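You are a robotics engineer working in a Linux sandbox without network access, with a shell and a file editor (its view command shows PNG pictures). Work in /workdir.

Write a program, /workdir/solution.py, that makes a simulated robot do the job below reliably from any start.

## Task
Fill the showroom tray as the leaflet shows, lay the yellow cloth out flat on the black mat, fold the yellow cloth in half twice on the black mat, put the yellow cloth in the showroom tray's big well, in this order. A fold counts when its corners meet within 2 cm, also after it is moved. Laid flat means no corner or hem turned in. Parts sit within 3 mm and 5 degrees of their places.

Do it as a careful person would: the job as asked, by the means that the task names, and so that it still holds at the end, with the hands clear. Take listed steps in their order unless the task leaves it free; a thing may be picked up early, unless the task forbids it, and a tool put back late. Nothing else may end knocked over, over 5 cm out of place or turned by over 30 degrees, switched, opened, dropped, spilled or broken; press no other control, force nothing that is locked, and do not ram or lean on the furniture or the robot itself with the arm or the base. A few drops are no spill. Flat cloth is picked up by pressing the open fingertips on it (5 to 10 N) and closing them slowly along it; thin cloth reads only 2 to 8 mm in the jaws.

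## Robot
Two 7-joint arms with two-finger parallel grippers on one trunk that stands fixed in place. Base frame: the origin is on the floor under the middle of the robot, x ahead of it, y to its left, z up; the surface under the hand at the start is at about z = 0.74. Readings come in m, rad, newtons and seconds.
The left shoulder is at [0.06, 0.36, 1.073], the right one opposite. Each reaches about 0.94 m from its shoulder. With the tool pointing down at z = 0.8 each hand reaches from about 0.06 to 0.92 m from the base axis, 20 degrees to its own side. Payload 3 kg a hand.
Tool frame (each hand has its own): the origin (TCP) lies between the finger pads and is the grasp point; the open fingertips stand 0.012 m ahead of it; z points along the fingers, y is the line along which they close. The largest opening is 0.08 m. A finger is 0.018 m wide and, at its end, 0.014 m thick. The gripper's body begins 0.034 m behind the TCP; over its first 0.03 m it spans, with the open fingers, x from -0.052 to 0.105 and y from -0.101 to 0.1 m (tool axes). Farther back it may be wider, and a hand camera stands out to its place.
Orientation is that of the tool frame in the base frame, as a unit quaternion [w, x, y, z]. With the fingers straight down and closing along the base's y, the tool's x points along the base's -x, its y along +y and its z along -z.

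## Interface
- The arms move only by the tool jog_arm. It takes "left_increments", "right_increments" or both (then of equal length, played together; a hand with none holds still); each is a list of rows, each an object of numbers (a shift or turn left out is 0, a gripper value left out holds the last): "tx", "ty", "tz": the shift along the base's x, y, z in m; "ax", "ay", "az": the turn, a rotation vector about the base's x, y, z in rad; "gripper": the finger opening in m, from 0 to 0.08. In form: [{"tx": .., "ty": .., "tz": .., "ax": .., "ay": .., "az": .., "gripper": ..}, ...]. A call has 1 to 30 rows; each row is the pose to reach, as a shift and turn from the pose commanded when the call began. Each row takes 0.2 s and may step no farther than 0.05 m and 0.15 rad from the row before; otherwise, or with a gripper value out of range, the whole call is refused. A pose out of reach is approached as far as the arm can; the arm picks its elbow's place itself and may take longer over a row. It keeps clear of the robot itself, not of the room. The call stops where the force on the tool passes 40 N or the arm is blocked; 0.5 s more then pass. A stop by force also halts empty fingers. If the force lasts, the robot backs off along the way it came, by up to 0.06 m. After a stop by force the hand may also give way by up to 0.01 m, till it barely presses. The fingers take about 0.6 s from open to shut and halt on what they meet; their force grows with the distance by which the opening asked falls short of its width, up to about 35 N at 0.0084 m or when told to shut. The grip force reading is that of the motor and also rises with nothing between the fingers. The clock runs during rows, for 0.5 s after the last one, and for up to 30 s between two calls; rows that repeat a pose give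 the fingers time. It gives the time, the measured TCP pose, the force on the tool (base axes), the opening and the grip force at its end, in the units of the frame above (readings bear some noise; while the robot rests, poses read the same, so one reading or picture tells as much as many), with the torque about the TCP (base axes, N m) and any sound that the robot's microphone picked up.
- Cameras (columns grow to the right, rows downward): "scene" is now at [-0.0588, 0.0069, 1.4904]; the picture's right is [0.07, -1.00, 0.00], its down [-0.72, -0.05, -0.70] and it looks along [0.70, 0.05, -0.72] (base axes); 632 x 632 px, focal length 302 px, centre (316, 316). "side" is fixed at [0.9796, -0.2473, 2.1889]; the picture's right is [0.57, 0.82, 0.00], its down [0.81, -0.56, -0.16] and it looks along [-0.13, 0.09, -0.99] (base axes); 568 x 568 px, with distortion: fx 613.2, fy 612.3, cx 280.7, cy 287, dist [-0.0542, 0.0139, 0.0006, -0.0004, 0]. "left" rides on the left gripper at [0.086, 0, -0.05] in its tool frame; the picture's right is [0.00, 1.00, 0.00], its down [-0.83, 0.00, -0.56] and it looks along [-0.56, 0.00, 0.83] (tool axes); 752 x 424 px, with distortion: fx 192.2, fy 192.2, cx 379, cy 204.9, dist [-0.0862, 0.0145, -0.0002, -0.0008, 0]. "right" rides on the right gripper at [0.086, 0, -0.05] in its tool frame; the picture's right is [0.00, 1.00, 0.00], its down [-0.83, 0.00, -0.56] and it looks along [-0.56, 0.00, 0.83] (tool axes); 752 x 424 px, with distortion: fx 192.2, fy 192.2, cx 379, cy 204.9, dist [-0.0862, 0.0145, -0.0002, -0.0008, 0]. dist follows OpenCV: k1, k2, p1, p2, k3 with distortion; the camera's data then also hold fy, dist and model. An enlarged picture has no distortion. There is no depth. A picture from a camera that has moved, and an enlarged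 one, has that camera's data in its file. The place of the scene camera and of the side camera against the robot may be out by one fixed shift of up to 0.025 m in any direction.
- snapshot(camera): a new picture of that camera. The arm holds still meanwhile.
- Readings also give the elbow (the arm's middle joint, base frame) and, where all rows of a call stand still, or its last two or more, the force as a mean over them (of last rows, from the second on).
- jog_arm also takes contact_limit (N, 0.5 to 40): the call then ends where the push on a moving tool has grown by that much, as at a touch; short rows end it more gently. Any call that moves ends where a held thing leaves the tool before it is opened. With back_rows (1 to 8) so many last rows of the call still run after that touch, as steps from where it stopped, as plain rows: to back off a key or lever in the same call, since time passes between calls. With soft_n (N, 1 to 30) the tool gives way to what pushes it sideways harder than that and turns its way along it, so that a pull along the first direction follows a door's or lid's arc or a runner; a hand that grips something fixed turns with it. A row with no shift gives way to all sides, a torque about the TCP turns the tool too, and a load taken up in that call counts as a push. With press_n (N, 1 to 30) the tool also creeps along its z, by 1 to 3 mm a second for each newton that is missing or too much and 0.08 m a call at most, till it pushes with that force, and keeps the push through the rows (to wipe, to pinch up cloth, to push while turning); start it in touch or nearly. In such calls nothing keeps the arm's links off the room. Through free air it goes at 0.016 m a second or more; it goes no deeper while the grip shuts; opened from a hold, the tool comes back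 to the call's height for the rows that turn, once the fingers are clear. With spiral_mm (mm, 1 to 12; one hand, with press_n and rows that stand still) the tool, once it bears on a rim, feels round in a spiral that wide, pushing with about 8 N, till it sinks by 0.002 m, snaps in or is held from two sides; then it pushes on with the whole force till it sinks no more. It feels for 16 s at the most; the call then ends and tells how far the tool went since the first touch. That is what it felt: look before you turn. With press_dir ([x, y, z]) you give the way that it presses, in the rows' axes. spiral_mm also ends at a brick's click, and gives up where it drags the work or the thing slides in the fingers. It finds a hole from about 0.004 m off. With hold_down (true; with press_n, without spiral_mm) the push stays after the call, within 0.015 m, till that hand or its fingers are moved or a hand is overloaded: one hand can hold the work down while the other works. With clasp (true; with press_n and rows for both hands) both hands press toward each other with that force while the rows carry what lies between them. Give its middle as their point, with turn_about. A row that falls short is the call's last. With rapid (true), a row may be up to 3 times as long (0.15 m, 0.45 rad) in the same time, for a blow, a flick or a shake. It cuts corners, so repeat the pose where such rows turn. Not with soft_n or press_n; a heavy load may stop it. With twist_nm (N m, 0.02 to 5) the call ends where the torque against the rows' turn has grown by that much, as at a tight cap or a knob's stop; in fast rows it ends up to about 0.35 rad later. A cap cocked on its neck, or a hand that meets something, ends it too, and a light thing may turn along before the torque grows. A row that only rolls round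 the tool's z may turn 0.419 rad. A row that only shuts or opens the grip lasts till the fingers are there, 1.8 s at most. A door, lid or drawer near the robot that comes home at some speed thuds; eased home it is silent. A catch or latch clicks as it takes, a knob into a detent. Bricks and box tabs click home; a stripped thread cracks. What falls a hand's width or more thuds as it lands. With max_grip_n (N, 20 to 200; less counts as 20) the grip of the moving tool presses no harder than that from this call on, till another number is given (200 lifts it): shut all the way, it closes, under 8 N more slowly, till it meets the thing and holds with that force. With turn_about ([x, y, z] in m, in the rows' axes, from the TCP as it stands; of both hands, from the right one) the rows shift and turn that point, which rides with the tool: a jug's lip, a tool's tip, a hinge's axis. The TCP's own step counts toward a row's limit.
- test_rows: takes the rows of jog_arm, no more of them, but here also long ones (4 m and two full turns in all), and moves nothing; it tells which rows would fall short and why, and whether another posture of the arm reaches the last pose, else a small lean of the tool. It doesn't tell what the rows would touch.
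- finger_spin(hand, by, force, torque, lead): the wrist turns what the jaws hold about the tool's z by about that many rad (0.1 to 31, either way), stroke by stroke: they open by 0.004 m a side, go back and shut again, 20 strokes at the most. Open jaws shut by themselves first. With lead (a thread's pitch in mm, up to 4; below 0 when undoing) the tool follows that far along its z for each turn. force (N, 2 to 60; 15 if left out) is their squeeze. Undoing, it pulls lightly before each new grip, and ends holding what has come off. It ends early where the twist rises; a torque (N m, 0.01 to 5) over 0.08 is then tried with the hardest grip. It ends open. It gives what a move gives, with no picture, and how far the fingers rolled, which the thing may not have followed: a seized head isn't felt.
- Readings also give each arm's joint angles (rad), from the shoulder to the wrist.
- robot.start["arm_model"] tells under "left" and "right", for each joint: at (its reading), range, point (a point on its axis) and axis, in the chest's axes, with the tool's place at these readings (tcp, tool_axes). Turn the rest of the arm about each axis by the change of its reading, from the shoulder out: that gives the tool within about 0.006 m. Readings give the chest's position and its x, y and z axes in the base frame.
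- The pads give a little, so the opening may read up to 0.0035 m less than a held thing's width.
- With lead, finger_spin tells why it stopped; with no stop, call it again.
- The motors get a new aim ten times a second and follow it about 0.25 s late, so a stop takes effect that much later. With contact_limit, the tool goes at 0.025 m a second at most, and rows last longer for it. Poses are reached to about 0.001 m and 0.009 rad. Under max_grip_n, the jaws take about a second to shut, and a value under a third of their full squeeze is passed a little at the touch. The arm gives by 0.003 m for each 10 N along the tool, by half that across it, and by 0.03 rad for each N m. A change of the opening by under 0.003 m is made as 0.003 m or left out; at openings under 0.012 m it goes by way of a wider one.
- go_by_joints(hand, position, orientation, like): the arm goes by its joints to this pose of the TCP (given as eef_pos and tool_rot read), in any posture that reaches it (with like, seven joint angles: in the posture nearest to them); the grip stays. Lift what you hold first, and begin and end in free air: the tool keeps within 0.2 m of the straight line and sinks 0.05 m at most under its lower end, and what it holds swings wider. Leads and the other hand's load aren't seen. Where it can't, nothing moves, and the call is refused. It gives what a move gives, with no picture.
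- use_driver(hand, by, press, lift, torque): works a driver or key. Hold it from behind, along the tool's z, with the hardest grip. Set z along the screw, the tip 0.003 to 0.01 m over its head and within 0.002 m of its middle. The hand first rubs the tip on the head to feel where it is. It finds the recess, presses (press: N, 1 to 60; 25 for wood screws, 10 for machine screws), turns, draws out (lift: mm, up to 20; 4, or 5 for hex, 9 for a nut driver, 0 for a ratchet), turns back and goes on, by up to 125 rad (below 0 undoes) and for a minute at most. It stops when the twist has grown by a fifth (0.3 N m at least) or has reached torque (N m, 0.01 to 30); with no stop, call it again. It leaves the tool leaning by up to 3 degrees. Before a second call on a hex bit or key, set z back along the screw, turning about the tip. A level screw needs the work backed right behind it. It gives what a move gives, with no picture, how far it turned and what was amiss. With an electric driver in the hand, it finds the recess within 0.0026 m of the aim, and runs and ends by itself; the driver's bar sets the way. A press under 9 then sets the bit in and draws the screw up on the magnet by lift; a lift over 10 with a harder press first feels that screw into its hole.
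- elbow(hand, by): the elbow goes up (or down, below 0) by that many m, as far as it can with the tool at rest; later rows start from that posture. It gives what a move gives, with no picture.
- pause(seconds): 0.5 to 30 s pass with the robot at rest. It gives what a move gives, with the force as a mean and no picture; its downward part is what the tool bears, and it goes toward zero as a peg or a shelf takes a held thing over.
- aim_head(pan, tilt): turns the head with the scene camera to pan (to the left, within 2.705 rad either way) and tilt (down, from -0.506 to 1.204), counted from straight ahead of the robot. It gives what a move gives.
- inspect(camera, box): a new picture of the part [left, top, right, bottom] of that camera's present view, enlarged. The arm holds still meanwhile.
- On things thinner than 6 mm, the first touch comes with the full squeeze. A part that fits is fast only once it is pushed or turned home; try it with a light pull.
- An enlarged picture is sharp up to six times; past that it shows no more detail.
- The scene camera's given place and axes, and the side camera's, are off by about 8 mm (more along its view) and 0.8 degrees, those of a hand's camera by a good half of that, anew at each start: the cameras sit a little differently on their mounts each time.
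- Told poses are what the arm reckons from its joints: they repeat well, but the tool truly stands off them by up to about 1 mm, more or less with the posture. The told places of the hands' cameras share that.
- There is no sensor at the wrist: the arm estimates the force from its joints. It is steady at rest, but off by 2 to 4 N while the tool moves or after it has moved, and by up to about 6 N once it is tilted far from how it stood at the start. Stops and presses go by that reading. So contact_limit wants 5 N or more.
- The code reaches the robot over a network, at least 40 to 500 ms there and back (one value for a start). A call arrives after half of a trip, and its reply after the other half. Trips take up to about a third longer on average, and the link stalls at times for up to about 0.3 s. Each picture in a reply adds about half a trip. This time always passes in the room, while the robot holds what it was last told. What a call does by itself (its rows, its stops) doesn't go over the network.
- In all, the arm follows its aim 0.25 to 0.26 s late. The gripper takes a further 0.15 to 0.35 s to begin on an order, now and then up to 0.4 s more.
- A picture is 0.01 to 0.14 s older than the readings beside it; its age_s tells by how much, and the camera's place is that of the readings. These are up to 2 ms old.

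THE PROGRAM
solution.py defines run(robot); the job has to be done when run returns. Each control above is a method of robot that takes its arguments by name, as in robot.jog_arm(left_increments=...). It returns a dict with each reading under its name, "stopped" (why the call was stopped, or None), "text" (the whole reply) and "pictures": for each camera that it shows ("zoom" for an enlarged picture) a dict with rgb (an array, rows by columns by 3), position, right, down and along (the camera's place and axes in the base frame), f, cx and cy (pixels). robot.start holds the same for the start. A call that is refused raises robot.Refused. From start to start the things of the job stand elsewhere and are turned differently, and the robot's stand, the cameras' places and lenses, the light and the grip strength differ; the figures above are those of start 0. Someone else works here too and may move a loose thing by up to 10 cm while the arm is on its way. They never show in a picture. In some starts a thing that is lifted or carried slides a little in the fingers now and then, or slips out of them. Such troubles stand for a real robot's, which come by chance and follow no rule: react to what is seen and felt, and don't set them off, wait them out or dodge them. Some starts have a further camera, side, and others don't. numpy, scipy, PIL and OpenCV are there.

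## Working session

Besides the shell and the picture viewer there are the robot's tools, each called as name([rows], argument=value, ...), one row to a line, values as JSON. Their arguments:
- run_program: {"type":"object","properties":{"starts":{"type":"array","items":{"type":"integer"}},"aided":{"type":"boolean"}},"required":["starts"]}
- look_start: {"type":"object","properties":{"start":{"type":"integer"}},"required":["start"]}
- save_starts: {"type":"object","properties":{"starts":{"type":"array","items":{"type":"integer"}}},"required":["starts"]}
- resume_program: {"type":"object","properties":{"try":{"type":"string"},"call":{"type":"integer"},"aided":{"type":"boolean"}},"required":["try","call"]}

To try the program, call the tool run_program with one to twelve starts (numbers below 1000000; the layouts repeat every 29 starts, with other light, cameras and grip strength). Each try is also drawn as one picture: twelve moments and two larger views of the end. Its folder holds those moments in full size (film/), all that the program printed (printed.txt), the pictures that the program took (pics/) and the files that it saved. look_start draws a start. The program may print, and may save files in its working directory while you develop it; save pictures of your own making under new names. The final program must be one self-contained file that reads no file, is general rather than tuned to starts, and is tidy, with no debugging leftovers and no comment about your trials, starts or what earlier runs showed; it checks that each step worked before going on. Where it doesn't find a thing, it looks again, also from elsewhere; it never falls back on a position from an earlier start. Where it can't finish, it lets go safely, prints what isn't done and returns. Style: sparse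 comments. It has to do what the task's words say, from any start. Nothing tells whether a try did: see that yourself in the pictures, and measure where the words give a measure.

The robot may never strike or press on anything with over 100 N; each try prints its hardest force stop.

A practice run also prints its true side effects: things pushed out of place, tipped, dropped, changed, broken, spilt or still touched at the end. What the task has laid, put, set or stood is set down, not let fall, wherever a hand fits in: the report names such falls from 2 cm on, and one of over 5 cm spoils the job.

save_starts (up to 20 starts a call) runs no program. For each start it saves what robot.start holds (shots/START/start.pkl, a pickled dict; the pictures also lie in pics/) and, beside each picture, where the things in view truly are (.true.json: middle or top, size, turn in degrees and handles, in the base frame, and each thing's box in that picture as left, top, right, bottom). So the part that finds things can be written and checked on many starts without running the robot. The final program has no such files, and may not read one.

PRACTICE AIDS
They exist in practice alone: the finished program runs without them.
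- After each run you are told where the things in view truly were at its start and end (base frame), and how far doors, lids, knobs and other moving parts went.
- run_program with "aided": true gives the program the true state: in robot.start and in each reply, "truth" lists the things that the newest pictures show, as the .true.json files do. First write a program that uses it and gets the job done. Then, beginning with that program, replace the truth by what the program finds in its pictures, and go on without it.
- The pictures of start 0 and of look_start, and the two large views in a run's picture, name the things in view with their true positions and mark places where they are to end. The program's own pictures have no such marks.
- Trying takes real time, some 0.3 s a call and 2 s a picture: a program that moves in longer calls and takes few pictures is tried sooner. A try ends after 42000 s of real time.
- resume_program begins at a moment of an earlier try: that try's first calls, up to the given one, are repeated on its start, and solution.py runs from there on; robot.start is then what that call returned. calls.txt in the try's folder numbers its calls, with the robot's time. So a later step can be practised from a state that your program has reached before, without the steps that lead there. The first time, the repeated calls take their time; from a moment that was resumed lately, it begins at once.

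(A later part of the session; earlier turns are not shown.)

```bash
cd /workdir && cat src/d_tray.py
```

```text
# ---------------------------------------------------------------- filling the tray

PITCHES = np.array([0, 0.2, 0.35, 0.5, 0.65, 0.8])
IN_HAND = np.array([0.003, 0.0003, 0.003, 0.005, 0.01, 0.005])
FEELERS = 0.001 * np.array([(0, 0), (2.2, 0), (-2.2, 0), (0, 1.8), (0, -1.8), (4.4, 0), (-4.4, 0)])


def turns_of(kind):
    return np.arange(24) * math.pi / 12 if kind.round else np.arange(4) * math.pi / 2


def span(kind, turn):
    """Width between the jaws when the hand is turned by this against the thing."""
    core = kind.half[:2] - kind.radius
    return 0.019 if kind is BOTTLE else round(2 * (kind.radius + core @ np.abs(along(turn))[::-1]), 4)


def hold_poses(arm, kind, pos, yaw):
    """Hand poses for an upright thing, by turn and pitch; low things are held clear of the pockets' rims."""
    turn, pitch = np.meshgrid(turns_of(kind), PITCHES, indexing='ij')
    if kind.tall:
        ahead, rise = 0 * pitch, kind.half[2] - (0.012 if kind is PACK else 0.007) + 0 * pitch
    else:
        ahead = 0.006 * pitch * np.cos(pitch) - TIP * np.sin(pitch)
        rise = kind.rim + 0.0008 - kind.half[2] + 0.009 * np.sin(pitch) + TIP * np.cos(pitch)
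    yaw = yaw + turn
    return arm.unwrap(np.stack([pos[0] + ahead * np.cos(yaw), pos[1] + ahead * np.sin(yaw), pos[2] + rise,
                                yaw, pitch, 0 * yaw], -1))


def mismatch(part, goal):
    """Distance and turn of a part against its place."""
    period = {PACK: math.pi, WATCH: 2 * math.pi}.get(part.kind, 1e-9)
    return norm(part.pos - goal.pos), abs(wrap(part.yaw - goal.yaw, period))


def failures(failed, arm, poses):
    """How often this arm has already failed at about these poses."""
    return sum(np.linalg.norm((poses - pose) * [1, 1, 1, 0.03, 0.03, 0], axis=-1) < 0.012
               for other, pose in failed if other is arm)


class Holds:
    """The ways in which a hand may hold a part at one place: their merits, and the loose parts in their way."""

    def __init__(self, room, arm, part, place, skew, margin, failed):
        self.arm, self.part, self.place, self.skew = arm, part, place, skew
        self.poses = poses = hold_poses(arm, part.kind, place.pos, place.yaw + skew)
        self.openings = np.array([span(part.kind, turn + skew) + margin for turn in turns_of(part.kind)])
        gaps = {}
        for opening in set(self.openings):
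            rows = self.openings == opening
            for owner, gap in room.gaps(arm, poses[rows], opening, [p for p in room.parts if p is not part]).items():
                gaps.setdefault(owner, np.zeros(poses.shape[:2]))[rows] = gap.reshape(-1, len(PITCHES))
        slack = np.minimum(arm.slack(poses), arm.slack(raised(poses, 0.09)))
        slack[np.linalg.norm(poses[..., :2] - room.berth(room.rig.other(arm))[:2], axis=-1) < 0.26] = -1
        blocked = np.array([gap <= 0.002 for gap in gaps.values()])
        loose = np.array([owner is not None and not owner.placed for owner in gaps])
        nearest = np.where(blocked, 0.008, list(gaps.values())).min(0, initial=0.008)
        merit = nearest + 0.3 * np.minimum(slack, 0.03) - 0.006 * PITCHES
        merit -= 0.4 * failures(failed, arm, poses)
        self.merit = np.where((slack > 0.004) & ~blocked[~loose].any(0), merit, -np.inf)
        self.owners, self.blocked = [owner for owner, free in zip(gaps, loose) if free], np.moveaxis(blocked[loose], 0, -1)

    def ways(self, put=None):
        """The best hold for each set of blockers, best first; with put, holds that serve at both places."""
        merit, blocked = self.merit[:, None], self.blocked[:, None]
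        if put:
            index = np.arange(len(merit))
            alike = (index[:, None] - index) % {PACK: 2, WATCH: 4}.get(self.part.kind, 1) == 0
            swing = np.abs(self.poses[:, None, :, 3] - put.poses[..., 3])
            merit = np.where(alike[..., None], merit + put.merit - 0.001 * swing, -np.inf)
            blocked = blocked | put.blocked
        merit, ways = merit - blocked.sum(-1), {}
        for i, j, p in zip(*np.unravel_index(np.argsort(-merit, axis=None)[:np.isfinite(merit).sum()], merit.shape)):
            crowd = tuple(itertools.compress(self.owners, blocked[i, j, p]))
            if crowd not in ways:
                hands = [(self.arm, holds.poses[k, p], holds.openings[k]) for holds, k in ((self, i), (put, j)) if holds]
                width = span(self.part.kind, turns_of(self.part.kind)[i])
                ways[crowd] = Move(merit[i, j, p], crowd, hands, self.arm, self.part, width, self.skew, put and put.place)
            if not crowd:
                break
        return list(ways.values())

    def free(self, put=None):
        return next((move for move in self.ways(put) if not move.crowd), None)


Move = collections.namedtuple('Move', 'merit crowd hands arm part width skew goal')


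class Filler:
    def __init__(self, room):
        self.room, self.rig = room, room.rig
        tray = room.tray

        def place(kind, colour, xy):
            return Thing(kind, colour, tray.world(at(xy, kind.half[2])), tray.yaw - math.pi / 2)

        self.steps = [[place(CHARGER, 'blue', ring) for ring in RINGS[:4]],
                      [place(WATCH, colour, POCKETS[colour]) for colour in ORDER],
                      [place(PACK, colour, SLOTS[colour]) for colour in ORDER],
                      [place(BOTTLE, 'sky', RINGS[4])]]
        self.yard = cv2.convexHull(np.array([part.pos[:2] for part in room.parts], np.float32))
        self.failed, self.checked = [], None

    # -- planning

    def final(self, place):
        return any(place in step for step in self.steps)

    def holds(self, arm, part, place=None, skew=0):
        return Holds(self.room, arm, part, place or part, skew, 0.006 if self.final(place) else 0.011, self.failed)

    def grips(self, part):
        """The holds of both hands; askew to the part's sides only where no square one reaches it."""
        for size in (0, 0.2, 0.4, 0.6) * (not part.fallen):
            found = [self.holds(arm, part, skew=skew) for arm in self.rig.arms[::-1] for skew in {size, -size}]
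            found = [holds for holds in found if np.isfinite(holds.merit).any()]
            if found or part.kind.round:
                return found
        return []

    def spots(self, part):
        """Free places, the best first: the big well for tall parts, else roomy ones on the table."""
        room, height = self.room, part.kind.half[2]
        low, high = self.yard.min((0, 1)), self.yard.max((0, 1))
        spots = [at(xy, room.table + height) for xy in
                 itertools.product(np.arange(low[0], high[0], 0.02), np.arange(low[1], high[1], 0.02))
                 if cv2.pointPolygonTest(self.yard, tuple(map(float, xy)), True) > 0.01 and room.off_mat(xy) > 0.005]
        spots += list(room.tray.world(lattice((-0.055, 0), (-0.055, 0, 0.055), [height])))
        others = [other for other in room.parts if other is not part]

        def merit(spot):
            far = [(norm((other.pos - spot)[:2]), other) for other in others]
            if min(d for d, _ in far) < 0.048 or norm(spot - part.pos) < 0.005:
                return -1
            clash = [d for d, other in far if not other.placed and other.kind.tall != part.kind.tall]
            return min(clash + [0.14]) + 0.3 * min(0.08, *(d for d, _ in far)) - 0.03 * norm(spot - part.pos) + \
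                0.2 * (part.kind.tall and self.in_well(spot))

        return sorted((spot for spot in spots if merit(spot) > 0), key=merit, reverse=True)

    def in_well(self, pos):
        return np.abs((pos - self.room.tray.pos) @ self.room.tray.rot)[:2].max() < 0.085

    def aside(self, part, put=None, spared=()):
        """A move to a free spot, clear of the spared hand poses, from which the right hand gets the part (to put)."""
        right = self.rig.right
        yaws = [0.0] if part.kind.round else np.arange(0, math.pi * (1 + (part.kind is WATCH)), math.pi / 6)
        for take in self.grips(part):
            moves, tried = [], set()
            for rank, spot in enumerate(self.spots(part) if take.free() else []):
                for place in (Thing(part.kind, part.colour, spot, yaw) for yaw in yaws):
                    if any(self.room.gaps(hand, pose, opening, [place])[place][0] < 0.006
                           for hand, pose, opening in spared):
                        continue
                    move = take.free(self.holds(take.arm, part, place, take.skew))
                    then = move and next(iter(self.holds(right, part, place).ways(put)), None)
                    if then and not (put and then.crowd):
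                        moves.append(move._replace(merit=move.merit + max(then.merit, -0.01) - 0.0002 * rank))
                        tried.add(rank)
                if len(tried) >= (1 if self.in_well(spot) else 5):
                    break
            if moves:
                return max(moves, key=lambda move: move.merit)
        return None

    def clear(self, move, spared=(), depth=0):
        """A move that takes away one of the parts that block this one."""
        spared = [*spared, *move.hands]
        found = next(filter(None, (self.aside(blocker, spared=spared) for blocker in move.crowd)), None)
        if found or depth > 1:
            return found
        ways = [way for blocker in move.crowd for take in self.grips(blocker) for way in take.ways()
                if way.crowd and move.part not in way.crowd]
        ways = sorted(ways, key=lambda way: -way.merit)[:3]
        return next(filter(None, (self.clear(way, spared, depth + 1) for way in ways)), None)

    def raising(self, part):
        """A move that stands a fallen part up; else one that lays it handier, or clears the way to it."""
        room, kind, top = self.room, part.kind, part.rot[:, 2]
        width = span(kind, QUARTER * (abs(part.rot[2, 0]) < 0.7))
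        grip = at(part.pos + top * (kind.half[2] - 0.01), max(part.pos[2], room.floor(part.pos[:2]) + 0.017))
        others, spots, blocked = [other for other in room.parts if other is not part], self.spots(part), []
        holds = [(0, -0.35, QUARTER), (0, -0.2, QUARTER)] + [(flip, p, 0) for p in (0, 0.3, 0.55) for flip in (math.pi, 0)]
        for (flip, pitch, rise), arm in itertools.product(holds, self.rig.arms[::-1]):
            start, opening = arm.unwrap(np.r_[grip, heading(top) + flip, pitch, 0]), width + 0.011
            gaps = room.gaps(arm, start, opening, others)
            crowd = tuple(other for other in others if gaps[other][0] < 0.002)
            if min(arm.slack([start, raised(start, 0.09)])) < 0.004 or gaps[None][0] < 0.001 or \
                    failures(self.failed, arm, start) > 1:
                continue
            move = Move(0, crowd, [(arm, start, opening)], arm, part, width, 0, None)
            blocked += [move] * bool(crowd)
            for spot, turn in itertools.product(spots * (not crowd), (0, 0.5, -0.3, 1.0)):
                yaw = arm.azimuth(spot) + arm.side * turn + (0 if rise else math.pi - flip)
                swing = tool_rot([yaw, pitch + rise, 0]) @ tool_rot(start[3:]).T
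                goal = Thing(kind, part.colour, spot).rest(swing @ part.rot, room.floor(spot[:2]))
                end = arm.unwrap(np.r_[goal.pos + swing @ (grip - part.pos), yaw, pitch + rise, 0])
                roomy = rise or not self.in_well(spot) and all(norm(other.pos - spot) > 0.075 for other in others)
                if roomy and arm.slack(end) > 0.03 and not failures(self.failed, arm, end) and \
                        room.gap(arm, end, opening, others)[0] > 0.003:
                    move = move._replace(hands=[move.hands[0], (arm, end, opening)], goal=goal)
                    if self.carriage(move, start):
                        return move
        return next(filter(None, map(self.clear, blocked)), None)

    def plan(self, goals):
        right, options = self.rig.right, []
        for part in self.room.parts:
            goal = next((goal for goal in goals if (goal.kind, goal.colour) == (part.kind, part.colour)), None)
            if goal and not part.placed and not part.fallen and (part.button_known or part.kind is not WATCH):
                put = self.holds(right, part, goal)
                options += [(way.merit, way, None) for way in self.holds(right, part).ways(put)]
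                options += [(way.merit - 1.1 - 0.3 * (way.arm is not right), way, put) for take in self.grips(part)
                            for way in take.ways()]
                options += [(way.merit - 3, way, None) for way in put.ways() if way.crowd]
        for _, way, put in sorted(options, key=lambda option: -option[0])[:25]:
            move = self.clear(way) if way.crowd else self.aside(way.part, put) if put else way
            if move:
                return move
        moves = (self.aside(part) for part in self.room.parts
                 if part.kind.tall and not part.placed and not self.in_well(part.pos))
        return next((move for move in moves if move and self.in_well(move.goal.pos)), None)

    # -- looking

    def close_view(self, arm, part):
        return arm.camera.zoom(part.world(cube([0, 0, 0], part.kind.half + 0.012)))

    def read_button(self, watch):
        """Turn the watch head's frame so that its button is on the +x side."""
        room, arm = self.room, self.rig.right
        room.park(self.rig.left)
        sights = sorted(((side, swing) for side in (0, math.pi) for swing in (0, 0.5, -0.5)),
                        key=lambda s: abs(s[1]) + 0.5 * math.cos(watch.yaw + sum(s) - arm.azimuth(watch.pos)))
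        for side, swing in sights:
            eye = watch.pos + at(0.15 * along(watch.yaw + side + swing), 0.17)
            line = np.linspace(watch.pos, eye, 40)[:20]
            if any(box_gap((line - part.pos) @ part.rot, -part.kind.half, part.kind.half).min() < 0.01
                   for part in room.parts if part.kind.tall):
                continue
            if not room.aim(arm, watch.pos, [eye]):
                continue
            view, seen = self.close_view(arm, watch), copy.copy(watch)
            others = [part for part in room.parts if part is not watch]
            fit([seen], [view], others, reaches=(0.005, 0.003, 0.002, 0.001, 0.001))
            if seen.support < 0.4:
                return False
            side = button_side(view, seen, others)
            if side:
                watch.rot, watch.button_known = seen.rot @ rot_z(math.pi * (side < 0)), True
                return True
        return True

    def strays(self, arm):
        """The loose parts that the hand's camera should show, but that are no longer where they were."""
        room, view, gone = self.room, arm.camera.snap(), []
        for part in room.parts:
            others = [other for other in room.parts if other is not part]
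            pixels = view.project(part.world(part.kind.skin))
            if part.placed or norm(part.pos - view.eye) > 0.3 or not view.sees(pixels, 5).all() or \
                    sample(hidden_mask(view, part, others), pixels).mean() > 0.25:
                continue
            for close in (False, True):
                seen = copy.copy(part)
                fit([seen], [self.close_view(arm, part) if close else view], others, reaches=(0.004, 0.002, 0.001))
                if seen.support > 0.2 and norm(seen.pos - part.pos) < 0.006:
                    break
            else:
                gone.append(part)
        return gone

    def refind(self, parts):
        room = self.room
        room.parts = [part for part in room.parts if part not in parts]
        missing = room.survey([(part.kind, part.colour) for part in parts], [part.pos[:2] for part in parts])
        if missing:
            raise Trouble('not found: ' + ', '.join(str(Thing(kind, colour, UP)) for kind, colour in missing))

    # -- moving

    def carriage(self, move, start):
        """The lowest free way for the part, held at this pose, to its goal."""
        room, part, load = self.room, move.part, copy.copy(move.part)
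        rot = tool_rot(start[3:])
        load.pos, load.rot = (part.pos - start[:3]) @ rot, rot.T @ part.rot
        _, end, opening = move.hands[1]
        heights = room.table + end[2] - room.floor(move.goal.pos[:2]) + np.array([0.02, 0.028, 0.037, 0.048, 0.07, 0.1])
        return room.route(move.arm, start, end, heights, opening, [other for other in room.parts if other is not part], load)

    def take(self, move):
        """Grip the part; tell the way to its goal if that worked."""
        room, arm, part = self.room, move.arm, move.part
        _, pose, opening = move.hands[0]
        way = self.carriage(move, pose)
        if not way or not room.travel(arm, level(pose, room.table + 0.105), opening):
            note('no way', bool(way))
            self.failed += [(arm, pose), (arm, move.hands[1][1])][:2 - bool(way)]
            return None
        gone = [] if self.checked is part else self.strays(arm)
        before, others = copy.copy(part), [other for other in room.parts if other is not part]
        fit([part], [self.close_view(arm, part)], others, reaches=(0.006, 0.004, 0.002, 0.001, 0.001))
        self.checked = part if gone else None
        if part.support < 0.35 or gone:
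            note('gone', *gone, part.support)
            self.refind(set(gone) | ({part} if part.support < 0.35 else set()))
            return None
        turn = part.rot @ before.rot.T
        if norm(part.pos - before.pos) > 0.003 or abs(heading(turn[:, 0])) > 0.1:
            note('moved', part.pos - before.pos)
            return None
        pose = np.r_[part.pos + turn @ (pose[:3] - before.pos), pose[3] + heading(turn[:, 0]), pose[4:]]
        if arm.go(level(pose, arm.pos[2] - 0.004), pose, speed=0.05, contact_limit=8):
            arm.grip(0.0, rows=1, max_grip_n=25)
            if move.width - 0.005 < arm.width < opening - 0.008:
                return [level(pose, way[0][2]), *way[1:]]
            note('bad grip', arm.width)
        self.let_go(arm, opening)
        self.failed.append((arm, pose))
        self.refind([part])
        return None

    def let_go(self, arm, opening):
        arm.grip(opening, rows=3)
        for _ in range(3):
            if arm.go(raised(arm.pose, 0.02), level(arm.pose, max(self.room.table + 0.115, arm.pos[2] + 0.03)), speed=0.12):
                break

    def lower(self, arm, part, goal):
        """Bring the held part down into its place; tell how often it met a rim first, or None if it stays on it."""
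        seen, pose = copy.copy(part), arm.pose
        fit([seen], [self.close_view(arm, part)], play=IN_HAND, frame=arm.rot,
            reaches=(0.008, 0.006, 0.004, 0.002, 0.001, 0.001))
        note('in hand', part, seen, arm)
        slide = (seen.pos - part.pos) * (seen.support > 0.35)
        slide = slide * ramp(np.array([norm(slide[:2])] * 2 + [abs(slide[2])]), 0.0012, 0.0025)
        offset = (part.pos + slide - arm.pos) @ arm.rot * [1, 0, 1]
        for misses, feeler in enumerate(FEELERS if self.final(goal) else FEELERS[:1]):
            pose[:3] = goal.pos - tool_rot(pose[3:]) @ offset + rot_z(pose[3]) @ at(feeler, 0)
            above = raised(pose, part.kind.rim + 0.003)
            if misses:
                arm.go(level(arm.pose, max(arm.pos[2] + 0.002, above[2])), speed=0.03)
            if arm.go(level(pose, max(arm.pos[2] - 0.003, above[2])), above, speed=0.05, contact_limit=8):
                arm.go(pose, speed=0.012, contact_limit=6)
            note('lowered', part, arm.pos - pose[:3], arm.read('ft_force'))
            if arm.lost or arm.pos[2] - pose[2] < 0.55 * part.kind.rim or not self.final(goal):
                return misses
        return None

    def carry(self, arm, part, way):
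        """Take the held part along this way; tell whether it got there."""
        width, offset, turn = arm.width, (part.pos - arm.pos) @ arm.rot, arm.rot.T @ part.rot
        arrived = arm.go(way[0], speed=0.05) and arm.go(*way[1:], speed=0.06 if part.kind.tall else 0.11)
        part.pos, part.rot, part.sunk = arm.pos + arm.rot @ offset, arm.rot @ turn, 0.0
        if not arrived and not arm.lost and arm.width > width - 0.005:
            arm.go(raised(arm.pose, self.room.table + part.kind.half[2] - part.pos[2]), speed=0.03, contact_limit=7)
        return arrived and arm.width > width - 0.005

    def follow_tray(self, measured=None):
        riders = [part for part in self.room.parts if part is not measured and self.room.off_tray(part.pos[:2]) < 0]
        self.room.follow_tray(riders + [goal for step in self.steps for goal in step])

    def make(self, move):
        room, arm, part, goal = self.room, move.arm, move.part, move.goal
        way = self.take(move)
        if not way:
            return
        origin, opening, misses = copy.copy(part), max(arm.width + 0.008, move.hands[1][2]), None
        for place, stops in ((goal, way), (origin, way[::-1])):
            if not self.carry(arm, part, stops):
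                note('carry failed', part, arm.width, self.rig.last['stopped'])
                self.failed += [(arm, move.hands[1][1])] * (not arm.lost)
                self.let_go(arm, move.hands[0][2])
                self.refind([part])
                return
            before = arm.pos
            misses = self.lower(arm, part, place)
            if misses is not None:
                break
            part.pos = part.pos + arm.pos - before
        self.let_go(arm, opening)
        part.pos, part.rot = place.pos.copy(), place.rot @ rot_z(move.skew / 2)
        part.sunk = (room.tray.pos[2] + part.kind.rim + 0.001) * self.final(place)
        fit([part], [self.close_view(arm, part)], room.parts, reaches=(0.006, 0.005, 0.003, 0.002, 0.001, 0.001))
        note('set down', part, place, mismatch(part, place))
        if self.final(goal) and (misses or mismatch(part, goal)[0] > 0.002):
            self.follow_tray(part)
        off, turned = mismatch(part, goal)
        if part.support < 0.3:
            self.refind([part])
        elif self.final(goal) and off < 0.0027 and turned < 0.075:
            part.placed = goal

    def unseated(self):
        """The placed parts that a look from above no longer shows in their places."""
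        room, gone = self.room, []
        self.follow_tray()
        views = [view for spot in ((0.17, -0.04), (0, -0.12))
                 for view in room.look_down(self.rig.right, room.tray.world(at(spot, 0))[:2], 0.14, 0.26)]
        for part in room.parts:
            seen = copy.copy(part)
            fit([seen], views, [other for other in room.parts if other is not part], reaches=(0.004, 0.002, 0.001))
            note('check', seen, part.placed)
            if seen.support < 0.25 or mismatch(seen, part.placed)[0] > 0.004:
                gone.append(part)
        return gone

    def next_move(self, goals):
        fallen = [part for part in self.room.parts if part.fallen]
        if fallen:
            move = next(filter(None, map(self.raising, fallen)), None) or self.plan(goals)
        elif goals[0].kind is WATCH:
            watches = [part for part in self.room.parts if part.kind is WATCH and not part.placed]
            if not any(watch.button_known for watch in watches):
                lost = [watch for watch in watches if not self.read_button(watch)]
                if lost:
                    return self.refind(lost)
            move = self.plan(goals) or self.aside(watches[0])
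        else:
            move = self.plan(goals)
        if move is None:
            raise Trouble(f'no way to get at the {goals[0]}')
        return move

    def fill(self):
        for _ in range(40):
            filled = [part.placed for part in self.room.parts]
            goals = next(filter(None, ([goal for goal in step if goal not in filled] for step in self.steps)), None)
            if not goals:
                gone = self.unseated()
                if not gone:
                    return
                self.refind(gone)
                continue
            move = self.next_move(goals)
            if move:
                self.room.park(self.rig.other(move.arm))
                note('move', move)
                self.make(move)
        raise Trouble('the tray is not filled')
```

```bash
cd /workdir && cat src/b_see.py
```

```text
# ---------------------------------------------------------------- colours

# hue, hue tolerance, and the saturations over which a pixel comes to count
COLOURS = {'red': (0, 11, 0.2, 0.5), 'orange': (25, 12, 0.2, 0.55), 'yellow': (51, 15, 0.14, 0.42),
           'green': (130, 35, 0.14, 0.42), 'purple': (272, 24, 0.18, 0.45),
           'blue': (216, 33, 0.03, 0.14), 'sky': (203, 33, 0.03, 0.14)}


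def ramp(v, low, high):
    return np.clip((v - low) / (high - low), 0, 1)


def balance(view):
    """Take the camera's colour cast from the bright, nearly grey parts of a wide picture."""
    rgb = cv2.blur(view.rgb, (5, 5))[::3, ::3].reshape(-1, 3).astype(float)
    top = rgb.max(1)
    grey = rgb[(np.ptp(rgb, axis=1) < 0.22 * top) & (top < 250)]
    grey = grey[grey.sum(1) >= np.percentile(grey.sum(1), 60)]
    view.camera.gain = 1 / np.median(grey / grey.mean(1, keepdims=True), axis=0)


def tint(view, colour):
    """How plainly each pixel shows that colour, from 0 to 1."""
    if 'hsv' not in view.tints:
        rgb = cv2.GaussianBlur(view.rgb.astype(np.float32), (0, 0), 0.6) * (view.camera.gain / 255)
        view.tints['hsv'] = cv2.split(cv2.cvtColor(rgb.astype(np.float32), cv2.COLOR_RGB2HSV))
    if colour not in view.tints:
        h, s, v = view.tints['hsv']
        if colour == 'dark':
            plain = -0.6 * np.log(v + 0.03)
        else:
            hue, spread, low, high = COLOURS[colour]
            near = ramp(np.abs(wrap(h - hue, 360)), 1.3 * spread, 0.7 * spread)
            pale = colour in ('blue', 'sky')
            plain = ramp(near * s * v, low, high) if pale else near * ramp(s, low, high) * ramp(v, 0.07, 0.16)
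        view.tints[colour] = plain.astype(np.float32)
    return view.tints[colour]


def sample(image, pixels):
    pixels = np.asarray(pixels, np.float32)
    flat = pixels.reshape(-1, pixels.shape[-2], 2)
    values = cv2.remap(image, flat[..., 0], flat[..., 1], cv2.INTER_LINEAR, borderMode=cv2.BORDER_REPLICATE)
    return values.reshape(pixels.shape[:-1] + image.shape[2:])


# ---------------------------------------------------------------- shapes

def outline(hx, hy, radius):
    turns = np.linspace(0, math.pi / 2, 9 if radius else 1)
    return np.array([np.array([hx - radius, hy - radius]) * sign + radius * along(t + k * math.pi / 2)
                     for k, sign in enumerate(((1, 1), (-1, 1), (-1, -1), (1, -1))) for t in turns])


def solid(hx, hy, radius, levels, centre=(0, 0)):
    """Corner points of a convex solid, from its outline and (height, inset) pairs."""
    return np.array([at(p + centre, z) for z, inset in levels
                     for p in outline(hx - inset, hy - inset, max(radius - inset, 0))])


def rim_distance(xy, half, radius):
    """Signed distance from a rounded rectangle about the origin."""
    q = np.abs(xy) - (np.asarray(half)[:2] - radius)
    return np.linalg.norm(np.maximum(q, 0), axis=-1) + np.minimum(q.max(-1), 0) - radius


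def skin(half, radius):
    """Points over the surface of an upright prism."""
    loop = outline(half[0], half[1], radius)
    loop = np.r_[loop, loop[:1]]
    run = np.r_[0, np.cumsum(np.linalg.norm(np.diff(loop, axis=0), axis=1))]
    steps = np.r_[np.arange(0, run[-1], 0.005), run[:-1] if not radius else []]
    rim = np.stack([np.interp(steps, run, loop[:, k]) for k in range(2)], -1)
    levels = np.linspace(-half[2], half[2], 2 + int(half[2] / 0.008))
    return np.array([at(p, z) for z in levels for p in rim] + [at(p, half[2]) for p in np.r_[rim[::3] / 2, [[0, 0]]]])


class Kind:
    """Its edges are outlines of coloured areas: (corner points, colour, side of the colour, what covers them)."""

    def __init__(self, name, half, radius, bodies, edges):
        self.name, self.half, self.radius = name, np.array(half), radius
        self.bodies, self.edges = bodies, edges
        self.round, self.tall = radius == half[0], half[2] > 0.01
        self.rim = min(0.8 * half[2], 0.014)
        self.skin = skin(half, radius)


def disc(radius, levels):
    return solid(radius, radius, radius, levels)


PACK_BODY = solid(0.019, 0.011, 0.0018, [(-0.032, 0.001), (-0.031, 0), (0.031, 0), (0.032, 0.001)])
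WATCH_BODY = solid(0.0159, 0.0189, 0.0075, [(-0.0055, 0.0005), (-0.005, 0), (0.004, 0), (0.0055, 0.001)])
WATCH_FACE = solid(0.0139, 0.0169, 0.0055, [(0.0055, 0)])
CHARGER_BODY = disc(0.0168, [(-0.0065, 0.0005), (-0.006, 0), (0.006, 0), (0.0065, 0.0005)])
CHARGER_DOT = disc(0.0044, [(0.0065, 0)])
BOTTLE_FOOT = disc(0.0139, [(-0.04, 0.001), (-0.039, 0), (-0.026, 0)])
BOTTLE_LABEL = disc(0.0142, [(-0.026, 0), (0.003, 0)])
BOTTLE_SHOULDER = disc(0.0139, [(0.003, 0), (0.012, 0), (0.015, 0.002), (0.018, 0.006)])
BOTTLE_CAP = disc(0.0095, [(0.018, 0), (0.038, 0), (0.04, 0.002)])

PACK = Kind('strap pack', (0.019, 0.011, 0.032), 0, [PACK_BODY], [(PACK_BODY, None, 1, [])])
WATCH = Kind('watch head', (0.016, 0.019, 0.0055), 0.0075, [WATCH_BODY],
             [(WATCH_BODY, None, 1, []), (WATCH_FACE, None, -1, [])])
CHARGER = Kind('charger', (0.017, 0.017, 0.0065), 0.017, [CHARGER_BODY],
               [(CHARGER_BODY, None, 1, []), (CHARGER_DOT, None, -1, [])])
BOTTLE = Kind('bottle', (0.014, 0.014, 0.04), 0.014, [np.r_[BOTTLE_FOOT, BOTTLE_SHOULDER], BOTTLE_CAP],
              [(BOTTLE_FOOT, None, 1, [BOTTLE_LABEL, BOTTLE_SHOULDER]), (BOTTLE_SHOULDER, None, 1, [BOTTLE_CAP])])

SIXTHS, QUARTER = np.arange(12) * math.pi / 6, math.pi / 2
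# how a tall part may rest: its tip, its yaws, and where along it the colour is seen
POSTURES = {PACK: [(tip, SIXTHS[:6], 0) for tip in ((0, 0, 0), (QUARTER, 0, 0), (0, QUARTER, 0))],
            BOTTLE: [((0, 0, 0), [0], 0)] + [((QUARTER, 0, 0), SIXTHS, z) for z in (-0.012, 0.004, -0.026)]}

# The tray's frame has its origin on the floor of the big well, with the rings ahead.
ORDER = ('red', 'orange', 'purple', 'green')
POCKETS = {colour: np.array([0.132, -0.133 + 0.062 * k]) for k, colour in enumerate(ORDER)}
SLOTS = {colour: np.array([0.068 - 0.044 * k, -0.1355]) for k, colour in enumerate(ORDER)}
RINGS = [np.array([0.21, 0.06 - 0.05 * k]) for k in range(5)]
TRAY_FLOOR, PLATE_MIDDLE, PLATE_HALF = 0.008, np.array([0.0815, -0.04]), (0.1685, 0.128)
FLOORS = {colour: (solid(0.015, 0.012, 0, [(0, 0)], POCKETS[colour]), colour, 1, []) for colour in ORDER}
PLATE = (solid(*PLATE_HALF, 0, [(-TRAY_FLOOR, 0), (0, 0)], PLATE_MIDDLE), 'dark', 1,
         [solid(0.092, 0.094, 0, [(-TRAY_FLOOR, 0), (0.022, 0)])])
MAT = Kind('mat', (0.18, 0.18, 0), 0, [], [(solid(0.18, 0.18, 0, [(0, 0)]), 'dark', 1, [])])


def tray_kind(edges):
    return Kind('tray', (*PLATE_HALF, 0), 0, [], list(edges))


class Thing:
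    def __init__(self, kind, colour, pos, yaw=0.0):
        self.kind, self.colour = kind, colour
        self.pos, self.rot = np.array(pos, float), rot_z(yaw)
        self.support = self.sunk = 0.0
        self.placed = self.button_known = False

    def __str__(self):
        return f'{self.colour} {self.kind.name}' if self.colour in ORDER else self.kind.name

    @property
    def yaw(self):
        return heading(self.rot[:, 0])

    @property
    def fallen(self):
        return self.rot[2, 2] < 0.7

    def rest(self, rot, floor):
        """Turn the thing and put it on a floor of this height."""
        self.rot = rot
        self.pos[2] = floor - (self.kind.bodies[0] @ rot[2]).min()
        return self

    def world(self, points):
        return self.pos + np.asarray(points) @ self.rot.T


def finger(opening, side):
    inner = opening / 2
    return np.array([[x * half, side * (inner + y), z] for x in (-1, 1) for z, half, near, far in
                     ((TIP, 0.009, 0, 0.014), (-0.008, 0.0105, 0, 0.018), (-0.034, 0.0105, 0.004, 0.028))
                     for y in (near, far)])


PALM = cube([-0.009, 0, -0.08], [0.043, 0.101, 0.046])
LENS = cube([0.068, 0, -0.06], [0.037, 0.028, 0.026])


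def paint(mask, view, points, grow=0):
    hull = cv2.convexHull(np.clip(view.project(points), -4000, 4000).round().astype(np.int32))
    cv2.fillConvexPoly(mask, hull, 1)
    if grow:
        cv2.polylines(mask, [hull], True, 1, 2 * grow)


def hand_mask(view):
    """The pixels that the grippers hide."""
    if 'hands' not in view.tints:
        mask = np.zeros(view.rgb.shape[:2], np.uint8)
        for name, (pos, rot, width) in view.hands.items():
            if name == view.camera.name:
                pieces = [cube([-0.012, 0, -0.058], [0.04, 0.101, 0.026])]
            else:
                pieces = [PALM, LENS, cube([0, 0, -0.22], [0.07, 0.07, 0.12])]
            for piece in pieces + [finger(width, 1), finger(width, -1)]:
                points = pos + piece @ rot.T
                depth = (points - view.eye) @ view.pose()[1][:, 2]
                if depth.min() > 0:
                    paint(mask, view, points, math.ceil(0.0008 * view.focal[0] / max(depth.mean(), 0.06)))
        view.tints['hands'] = mask
    return view.tints['hands']


def hidden_mask(view, thing, others):
    mask = hand_mask(view).copy()
    far = norm((thing.pos - view.eye)[:2])
    for other in others:
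        if other is not thing and (norm((other.pos - view.eye)[:2]) < far or other.pos[2] > thing.pos[2] + 0.015):
            for body in other.kind.bodies:
                paint(mask, view, other.world(body), 2)
    return mask


# ---------------------------------------------------------------- fitting shapes to pictures

def find_edges(view, thing, others, reach):
    """Points on the thing's outlines, their normals, and how many pixels off the picture shows them."""
    hidden, found = hidden_mask(view, thing, others), []
    for corners, colour, sense, covers in thing.kind.edges:
        mask = hidden.copy() if covers else hidden
        for cover in covers:
            paint(mask, view, thing.world(cover), 1)
        points = thing.world(corners)
        depth = (points.mean(0) - view.eye) @ view.pose()[1][:, 2]
        pixels = view.project(points)
        if depth < 0.03 or not view.sees(pixels).any():
            continue
        scale = view.focal[0] / depth
        hull = cv2.convexHull(pixels.astype(np.float32), returnPoints=False)[:, 0]
        loop = np.r_[hull, hull[0]]
        sides = np.diff(pixels[loop], axis=0)
        run = np.r_[0, np.cumsum(np.linalg.norm(sides, axis=1))]
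        steps = np.arange(0.5, run[-1], max(2.0, 0.002 * scale))
        side = np.searchsorted(run, steps) - 1
        points = np.stack([np.interp(steps, run, points[loop, k]) for k in range(3)], -1)
        normals = np.c_[sides[side, 1], -sides[side, 0]] / np.diff(run)[side, None]
        pixels = view.project(points)
        spots = np.clip(pixels.round().astype(int), 0, view.size - 1)
        open_ = view.sees(pixels, 3) & (mask[spots[:, 1], spots[:, 0]] == 0) & (points[:, 2] > thing.sunk)
        if not open_.any():
            continue
        points, normals, pixels = points[open_], normals[open_], pixels[open_]
        span, flank = math.ceil(max(reach * scale, 2.5)), int(np.clip(0.0007 * scale, 2, 5))
        offsets = np.arange(-span - flank, span + flank + 1)
        lines = sample(tint(view, colour or thing.colour), pixels[:, None] + offsets[:, None] * normals[:, None])
        weights = np.r_[np.linspace(0.6, 1, flank), 0, -np.linspace(1, 0.6, flank)]
        drop = sense * ndimage.correlate1d(lines, weights / weights[:flank].sum(), axis=1)[:, flank:-flank]
        best = np.argmax(drop * (1 - 0.4 * np.linspace(-1, 1, 2 * span + 1) ** 2), axis=1)
        inner, rows = np.clip(best, 1, 2 * span - 1), np.arange(len(best))
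        a, b, c = drop[rows, inner - 1], drop[rows, inner], drop[rows, inner + 1]
        miss = inner - span + np.clip(0.5 * (a - c) / np.minimum(a - 2 * b + c, -1e-6), -1, 1)
        found.append((points, normals, miss, ramp(b, 0.12, 0.35) * (best == inner), np.full(len(miss), scale)))
    return [np.concatenate(column) for column in zip(*found)]


ON_TABLE = np.array([0.02, 0.02, 3e-5, 1e-4, 1e-4, 0.3])
UPRIGHT = np.array([0.02, 0.02, 0.01, 1e-4, 1e-4, 0.3])
FIXED = np.full(6, 1e-4)


def fit(things, views, others=(), play=ON_TABLE, frame=np.eye(3), cameras=(), reaches=(0.005, 0.003, 0.002, 0.001)):
    """Move the things, and the mounts of these cameras, till their outlines match the pictures."""
    spreads = [play * [1, 1, 1, 1, 1, 1e-3 if t.kind.round and not t.fallen else 1] for t in things]
    spreads += [[0.005] * 3 + [0.01] * 3 if camera.arm else [0.015] * 3 + [0.02] * 3 for camera in cameras]
    spread = np.concatenate(spreads)
    state = np.r_[np.zeros(6 * len(things)), *(camera.mount for camera in cameras)]
    for reach in reaches:
        normal, pull = np.diag(spread ** -2.0), -state / spread ** 2
        for k, thing in enumerate(things):
            seen = agreed = 0.0
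            for view in views:
                edges = find_edges(view, thing, others, reach)
                if not edges:
                    continue
                points, normals, miss, weight, scale = edges
                here = view.project(points)
                slope = np.stack([((view.project(points + 1e-4 * axis) - here) * normals).sum(1) / 1e-4
                                  for axis in np.eye(3)], -1)
                rows = np.zeros((len(miss), len(state)))
                rows[:, 6 * k:6 * k + 6] = np.c_[slope @ frame, np.cross(points - thing.pos, slope) @ frame]
                if view.camera in cameras:
                    j, (eye, axes) = len(things) + cameras.index(view.camera), view.pose()
                    rows[:, 6 * j:6 * j + 6] = -np.c_[slope @ axes, np.cross(points - eye, slope) @ axes]
                sigma = 0.7 + 0.0003 * scale
                seen += len(miss)
                agreed += (weight * (np.abs(miss) < 1.5 * sigma)).sum()
                weight = weight / (1 + (miss / np.maximum(0.6 * reach * scale, sigma)) ** 2) / sigma ** 2
                weight *= min(1, 16 / len(miss))
                normal += rows.T @ (rows * weight[:, None])
                pull += rows.T @ (miss * weight)
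            thing.support = agreed / (seen + 15)
        step = np.linalg.solve(normal, pull)
        state += step
        for thing, change in zip(things, step.reshape(-1, 6)):
            thing.pos = thing.pos + frame @ change[:3]
            thing.rot = rot_vec(frame @ change[3:]) @ thing.rot
        for camera, mount in zip(cameras, state.reshape(-1, 6)[len(things):]):
            camera.mount = mount.copy()
            for view in views:
                view.tints.pop('hands', None)


def find_tray(view, table, kind):
    """The tray, from the row of four coloured pockets."""
    spots = {}
    for colour in ORDER:
        count, _, stats, centres = cv2.connectedComponentsWithStats((tint(view, colour) > 0.5).astype(np.uint8))
        centres = centres[1:][stats[1:, cv2.CC_STAT_AREA] >= 12]
        if not len(centres):
            return None
        spots[colour] = view.on_plane(centres, table + TRAY_FLOOR)[:, :2]
    trays = []
    for red, green in itertools.product(spots['red'], spots['green']):
        between = [np.linalg.norm(spots[ORDER[k]] - (red + (green - red) * k / 3), axis=1).min() for k in (1, 2)]
        if abs(norm(green - red) - 0.186) < 0.02 and max(between) < 0.008:
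            yaw = heading(green - red) - math.pi / 2
            origin = at((red + green) / 2, table + TRAY_FLOOR) - rot_z(yaw) @ at((POCKETS['red'] + POCKETS['green']) / 2, 0)
            trays.append(Thing(kind, None, origin, yaw))
            fit(trays[-1:], [view], play=UPRIGHT, reaches=(0.008, 0.005, 0.003, 0.002, 0.001))
    return max((tray for tray in trays if tray.support > 0.5), key=lambda tray: tray.support, default=None)


def mesh(low, high, cell):
    return np.stack(np.meshgrid(*(np.arange(a, b, cell) for a, b in zip(low, high)), indexing='ij'), -1)


def find_mat(views, tray, table):
    """The dark square beside the tray."""
    cell = 0.005
    grid = mesh(tray.pos[:2] + [-0.3, 0.1], tray.pos[:2] + [0.5, 1.0], cell)
    plan = sample(tint(views[0], 'dark'), views[0].project(np.dstack([grid, np.full(grid.shape[:2], table)])))
    gap = rim_distance(np.stack(np.mgrid[-42:43, -42:43], -1) * cell @ tray.rot[:2, :2], MAT.half, 0)
    inside, around = (gap < 0) & (gap > -0.025), (gap > 0) & (gap < 0.025)
    score = cv2.filter2D(plan, -1, inside / inside.sum() - around / around.sum())
    mat = Thing(MAT, None, at(grid[np.unravel_index(np.argmax(score), score.shape)], table + 0.002), tray.yaw)
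    fit([mat], views, reaches=(0.015, 0.01, 0.006, 0.004, 0.003))
    return mat if mat.support > 0.4 else None


def find_parts(kind, colour, views, floor, box, others=(), count=1):
    """The best supported upright things of that kind and colour within the box (low and high corner)."""
    cell = 0.0015
    grid = mesh(box[0] - 0.03, box[1] + 0.03, cell)
    heights = {PACK: (0.006, 0.03, 0.058), BOTTLE: (0.006, 0.05)}.get(kind, (2 * kind.half[2] - 0.001,))
    total, seen = np.zeros(grid.shape[:2]), np.zeros(grid.shape[:2])
    for view, height in itertools.product(views, heights):
        pixels = view.project(np.dstack([grid, floor(grid) + height]))
        shown = view.sees(pixels) & (sample(hand_mask(view), pixels) == 0)
        total += sample(tint(view, colour), pixels) * shown
        seen += shown
    plan = (total / np.maximum(seen, len(heights))).astype(np.float32)
    offsets = (np.stack(np.mgrid[-22:23, -22:23], -1) * cell)
    yaws = [0.0] if kind.round else np.arange(0, math.pi, math.pi / 18)
    scores = []
    for yaw in yaws:
        gap = rim_distance(offsets @ rot_z(yaw)[:2, :2], kind.half, kind.radius)
        inside = (gap < 0) & (gap > (-0.003 if kind is WATCH else -1))
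        around = (gap > 0.002) & (gap < 0.007) | (gap < -0.005) & ~inside
        scores.append(cv2.filter2D(plan, -1, inside / inside.sum() - (0.5 if kind.tall else 1) * around / around.sum()))
    score = np.max(scores, axis=0)
    score[(grid < box[0]).any(-1) | (grid > box[1]).any(-1)] = 0
    for other in others:
        score[np.linalg.norm(grid - other.pos[:2], axis=-1) < 0.02] = 0
    found = []
    for _ in range(count + 2):
        peak = np.unravel_index(np.argmax(score), score.shape)
        if score[peak] < 0.08:
            break
        near = np.linalg.norm(grid - grid[peak], axis=-1)
        guesses = [(grid[peak], rot_z(yaws[np.argmax([s[peak] for s in scores])]))]
        if kind.tall:
            middle = np.average(grid, axis=(0, 1), weights=plan ** 2 * (near < 0.06))
            rots = [(rot_z(yaw) @ rot_vec(tip), z) for tip, turns, z in POSTURES[kind] for yaw in turns]
            guesses += [(middle - z * rot[:2, 2], rot) for rot, z in rots]
        tried = []
        for xy, rot in guesses:
            tried.append(Thing(kind, colour, at(xy, 0)).rest(rot, floor(xy)))
            fit(tried[-1:], views, others, reaches=(0.014, 0.009, 0.005, 0.003, 0.002, 0.001)[2 * (not kind.tall):])
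            if tried[-1].support > 0.72:
                break
        thing = max(tried, key=lambda t: t.support)
        thing.rest(thing.rot, floor(thing.pos[:2]))
        score[near < 0.02] = 0
        if thing.support > 0.4 and all(norm(thing.pos - t.pos) > 0.02 for t in found):
            found.append(thing)
        if sum(t.support > 0.65 for t in found) >= count:
            break
    return sorted(found, key=lambda t: -t.support)[:count]


def label_up(views, pack):
    """Turn a fallen pack's frame so that its z points to the end with the white strip."""
    strip, vote = lattice((-0.004, 0.004), [0.011], np.linspace(0.014, 0.024, 6)), 0.0
    for view, face in itertools.product(views, (-1, 1)):
        pixels = view.project(pack.world([strip * [1, face, end] for end in (1, -1)]))
        facing = face * unit(view.eye - pack.pos) @ pack.rot[:, 1]
        if facing > 0.15 and view.sees(pixels).all() and not sample(hand_mask(view), pixels).any():
            vote += facing * np.diff(sample(tint(view, pack.colour), pixels).mean(1))[0]
    if vote < 0:
        pack.rot = pack.rot @ rot_vec([math.pi, 0, 0])


def calibrate(camera, views, parts, floor):
    """Find a camera's mount error from parts whose places are known."""
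    packs = [part for part in parts if part.kind is PACK]
    shifts = [pack.pos - seen.pos for pack in packs for seen in
              find_parts(PACK, pack.colour, views[:1], floor, (pack.pos[:2] - 0.06, pack.pos[:2] + 0.06))]
    if shifts:
        camera.mount[:3] += np.median(shifts, axis=0) @ views[0].told_rot
    copies = [copy.copy(part) for part in parts]
    for used in (views[:1], views):
        fit(copies, used, copies, play=FIXED, cameras=[camera], reaches=(0.01, 0.007, 0.005, 0.003, 0.002, 0.001))
    return np.percentile([part.support for part in copies], 75) > 0.5


def button_side(view, watch, others):
    """+1 if the watch head's button is on its +x side, -1 if opposite, 0 if this view doesn't tell."""
    side = 1 if (view.eye - watch.pos) @ watch.rot[:, 0] > 0 else -1
    spot = np.array([[0, y, z] for y in (-0.001, 0, 0.001) for z in (-0.0012, -0.0004, 0.0004)])
    pixels = view.project(watch.world([(spot + [0.016, y, 0]) * [side, side, 1] for y in (0.007, -0.007, -0.001)]))
    if not view.sees(pixels, 2).all() or sample(hidden_mask(view, watch, others), pixels).any():
        return 0
    button, *plain = sample(tint(view, watch.colour), pixels).mean(1)
    if min(plain) < 0.4:
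        return 0
    return side if button < 0.5 * min(plain) else -side if button > 0.8 * min(plain) else 0


def find_leaflet(views, tray, table):
    """A point on the leaning leaflet behind the tray and its normal, from where two views agree."""
    greys = [cv2.GaussianBlur(view.rgb.mean(-1).astype(np.float32), (0, 0), 0.008 * view.focal[0]) for view in views]
    across, up = np.meshgrid(np.linspace(-0.1, 0.16, 50), np.linspace(0.02, 0.2, 30))

    def plane(p):
        return at(tray.world([p[0], 0, 0]), table), rot_z(tray.yaw + p[1]) @ rot_vec([0, p[2], 0])

    def discord(p):
        foot, axes = plane(p)
        pixels = [view.project(foot + across[..., None] * axes[:, 1] + up[..., None] * axes[:, 2]) for view in views]
        shown = np.all([view.sees(px) & (sample(hand_mask(view), px) == 0) for view, px in zip(views, pixels)], axis=0)
        if shown.sum() < 400:
            return 0.0
        return -np.corrcoef([sample(grey, px)[shown] for grey, px in zip(greys, pixels)])[0, 1]

    guess = min(itertools.product(np.arange(0.26, 0.42, 0.01), np.arange(-0.24, 0.25, 0.06), (0.35, 0.5)), key=discord)
    best = optimize.minimize(discord, guess, method='Nelder-Mead')
    foot, axes = plane(best.x)
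    return (foot, -axes[:, 0]) if best.fun < -0.8 else None
```

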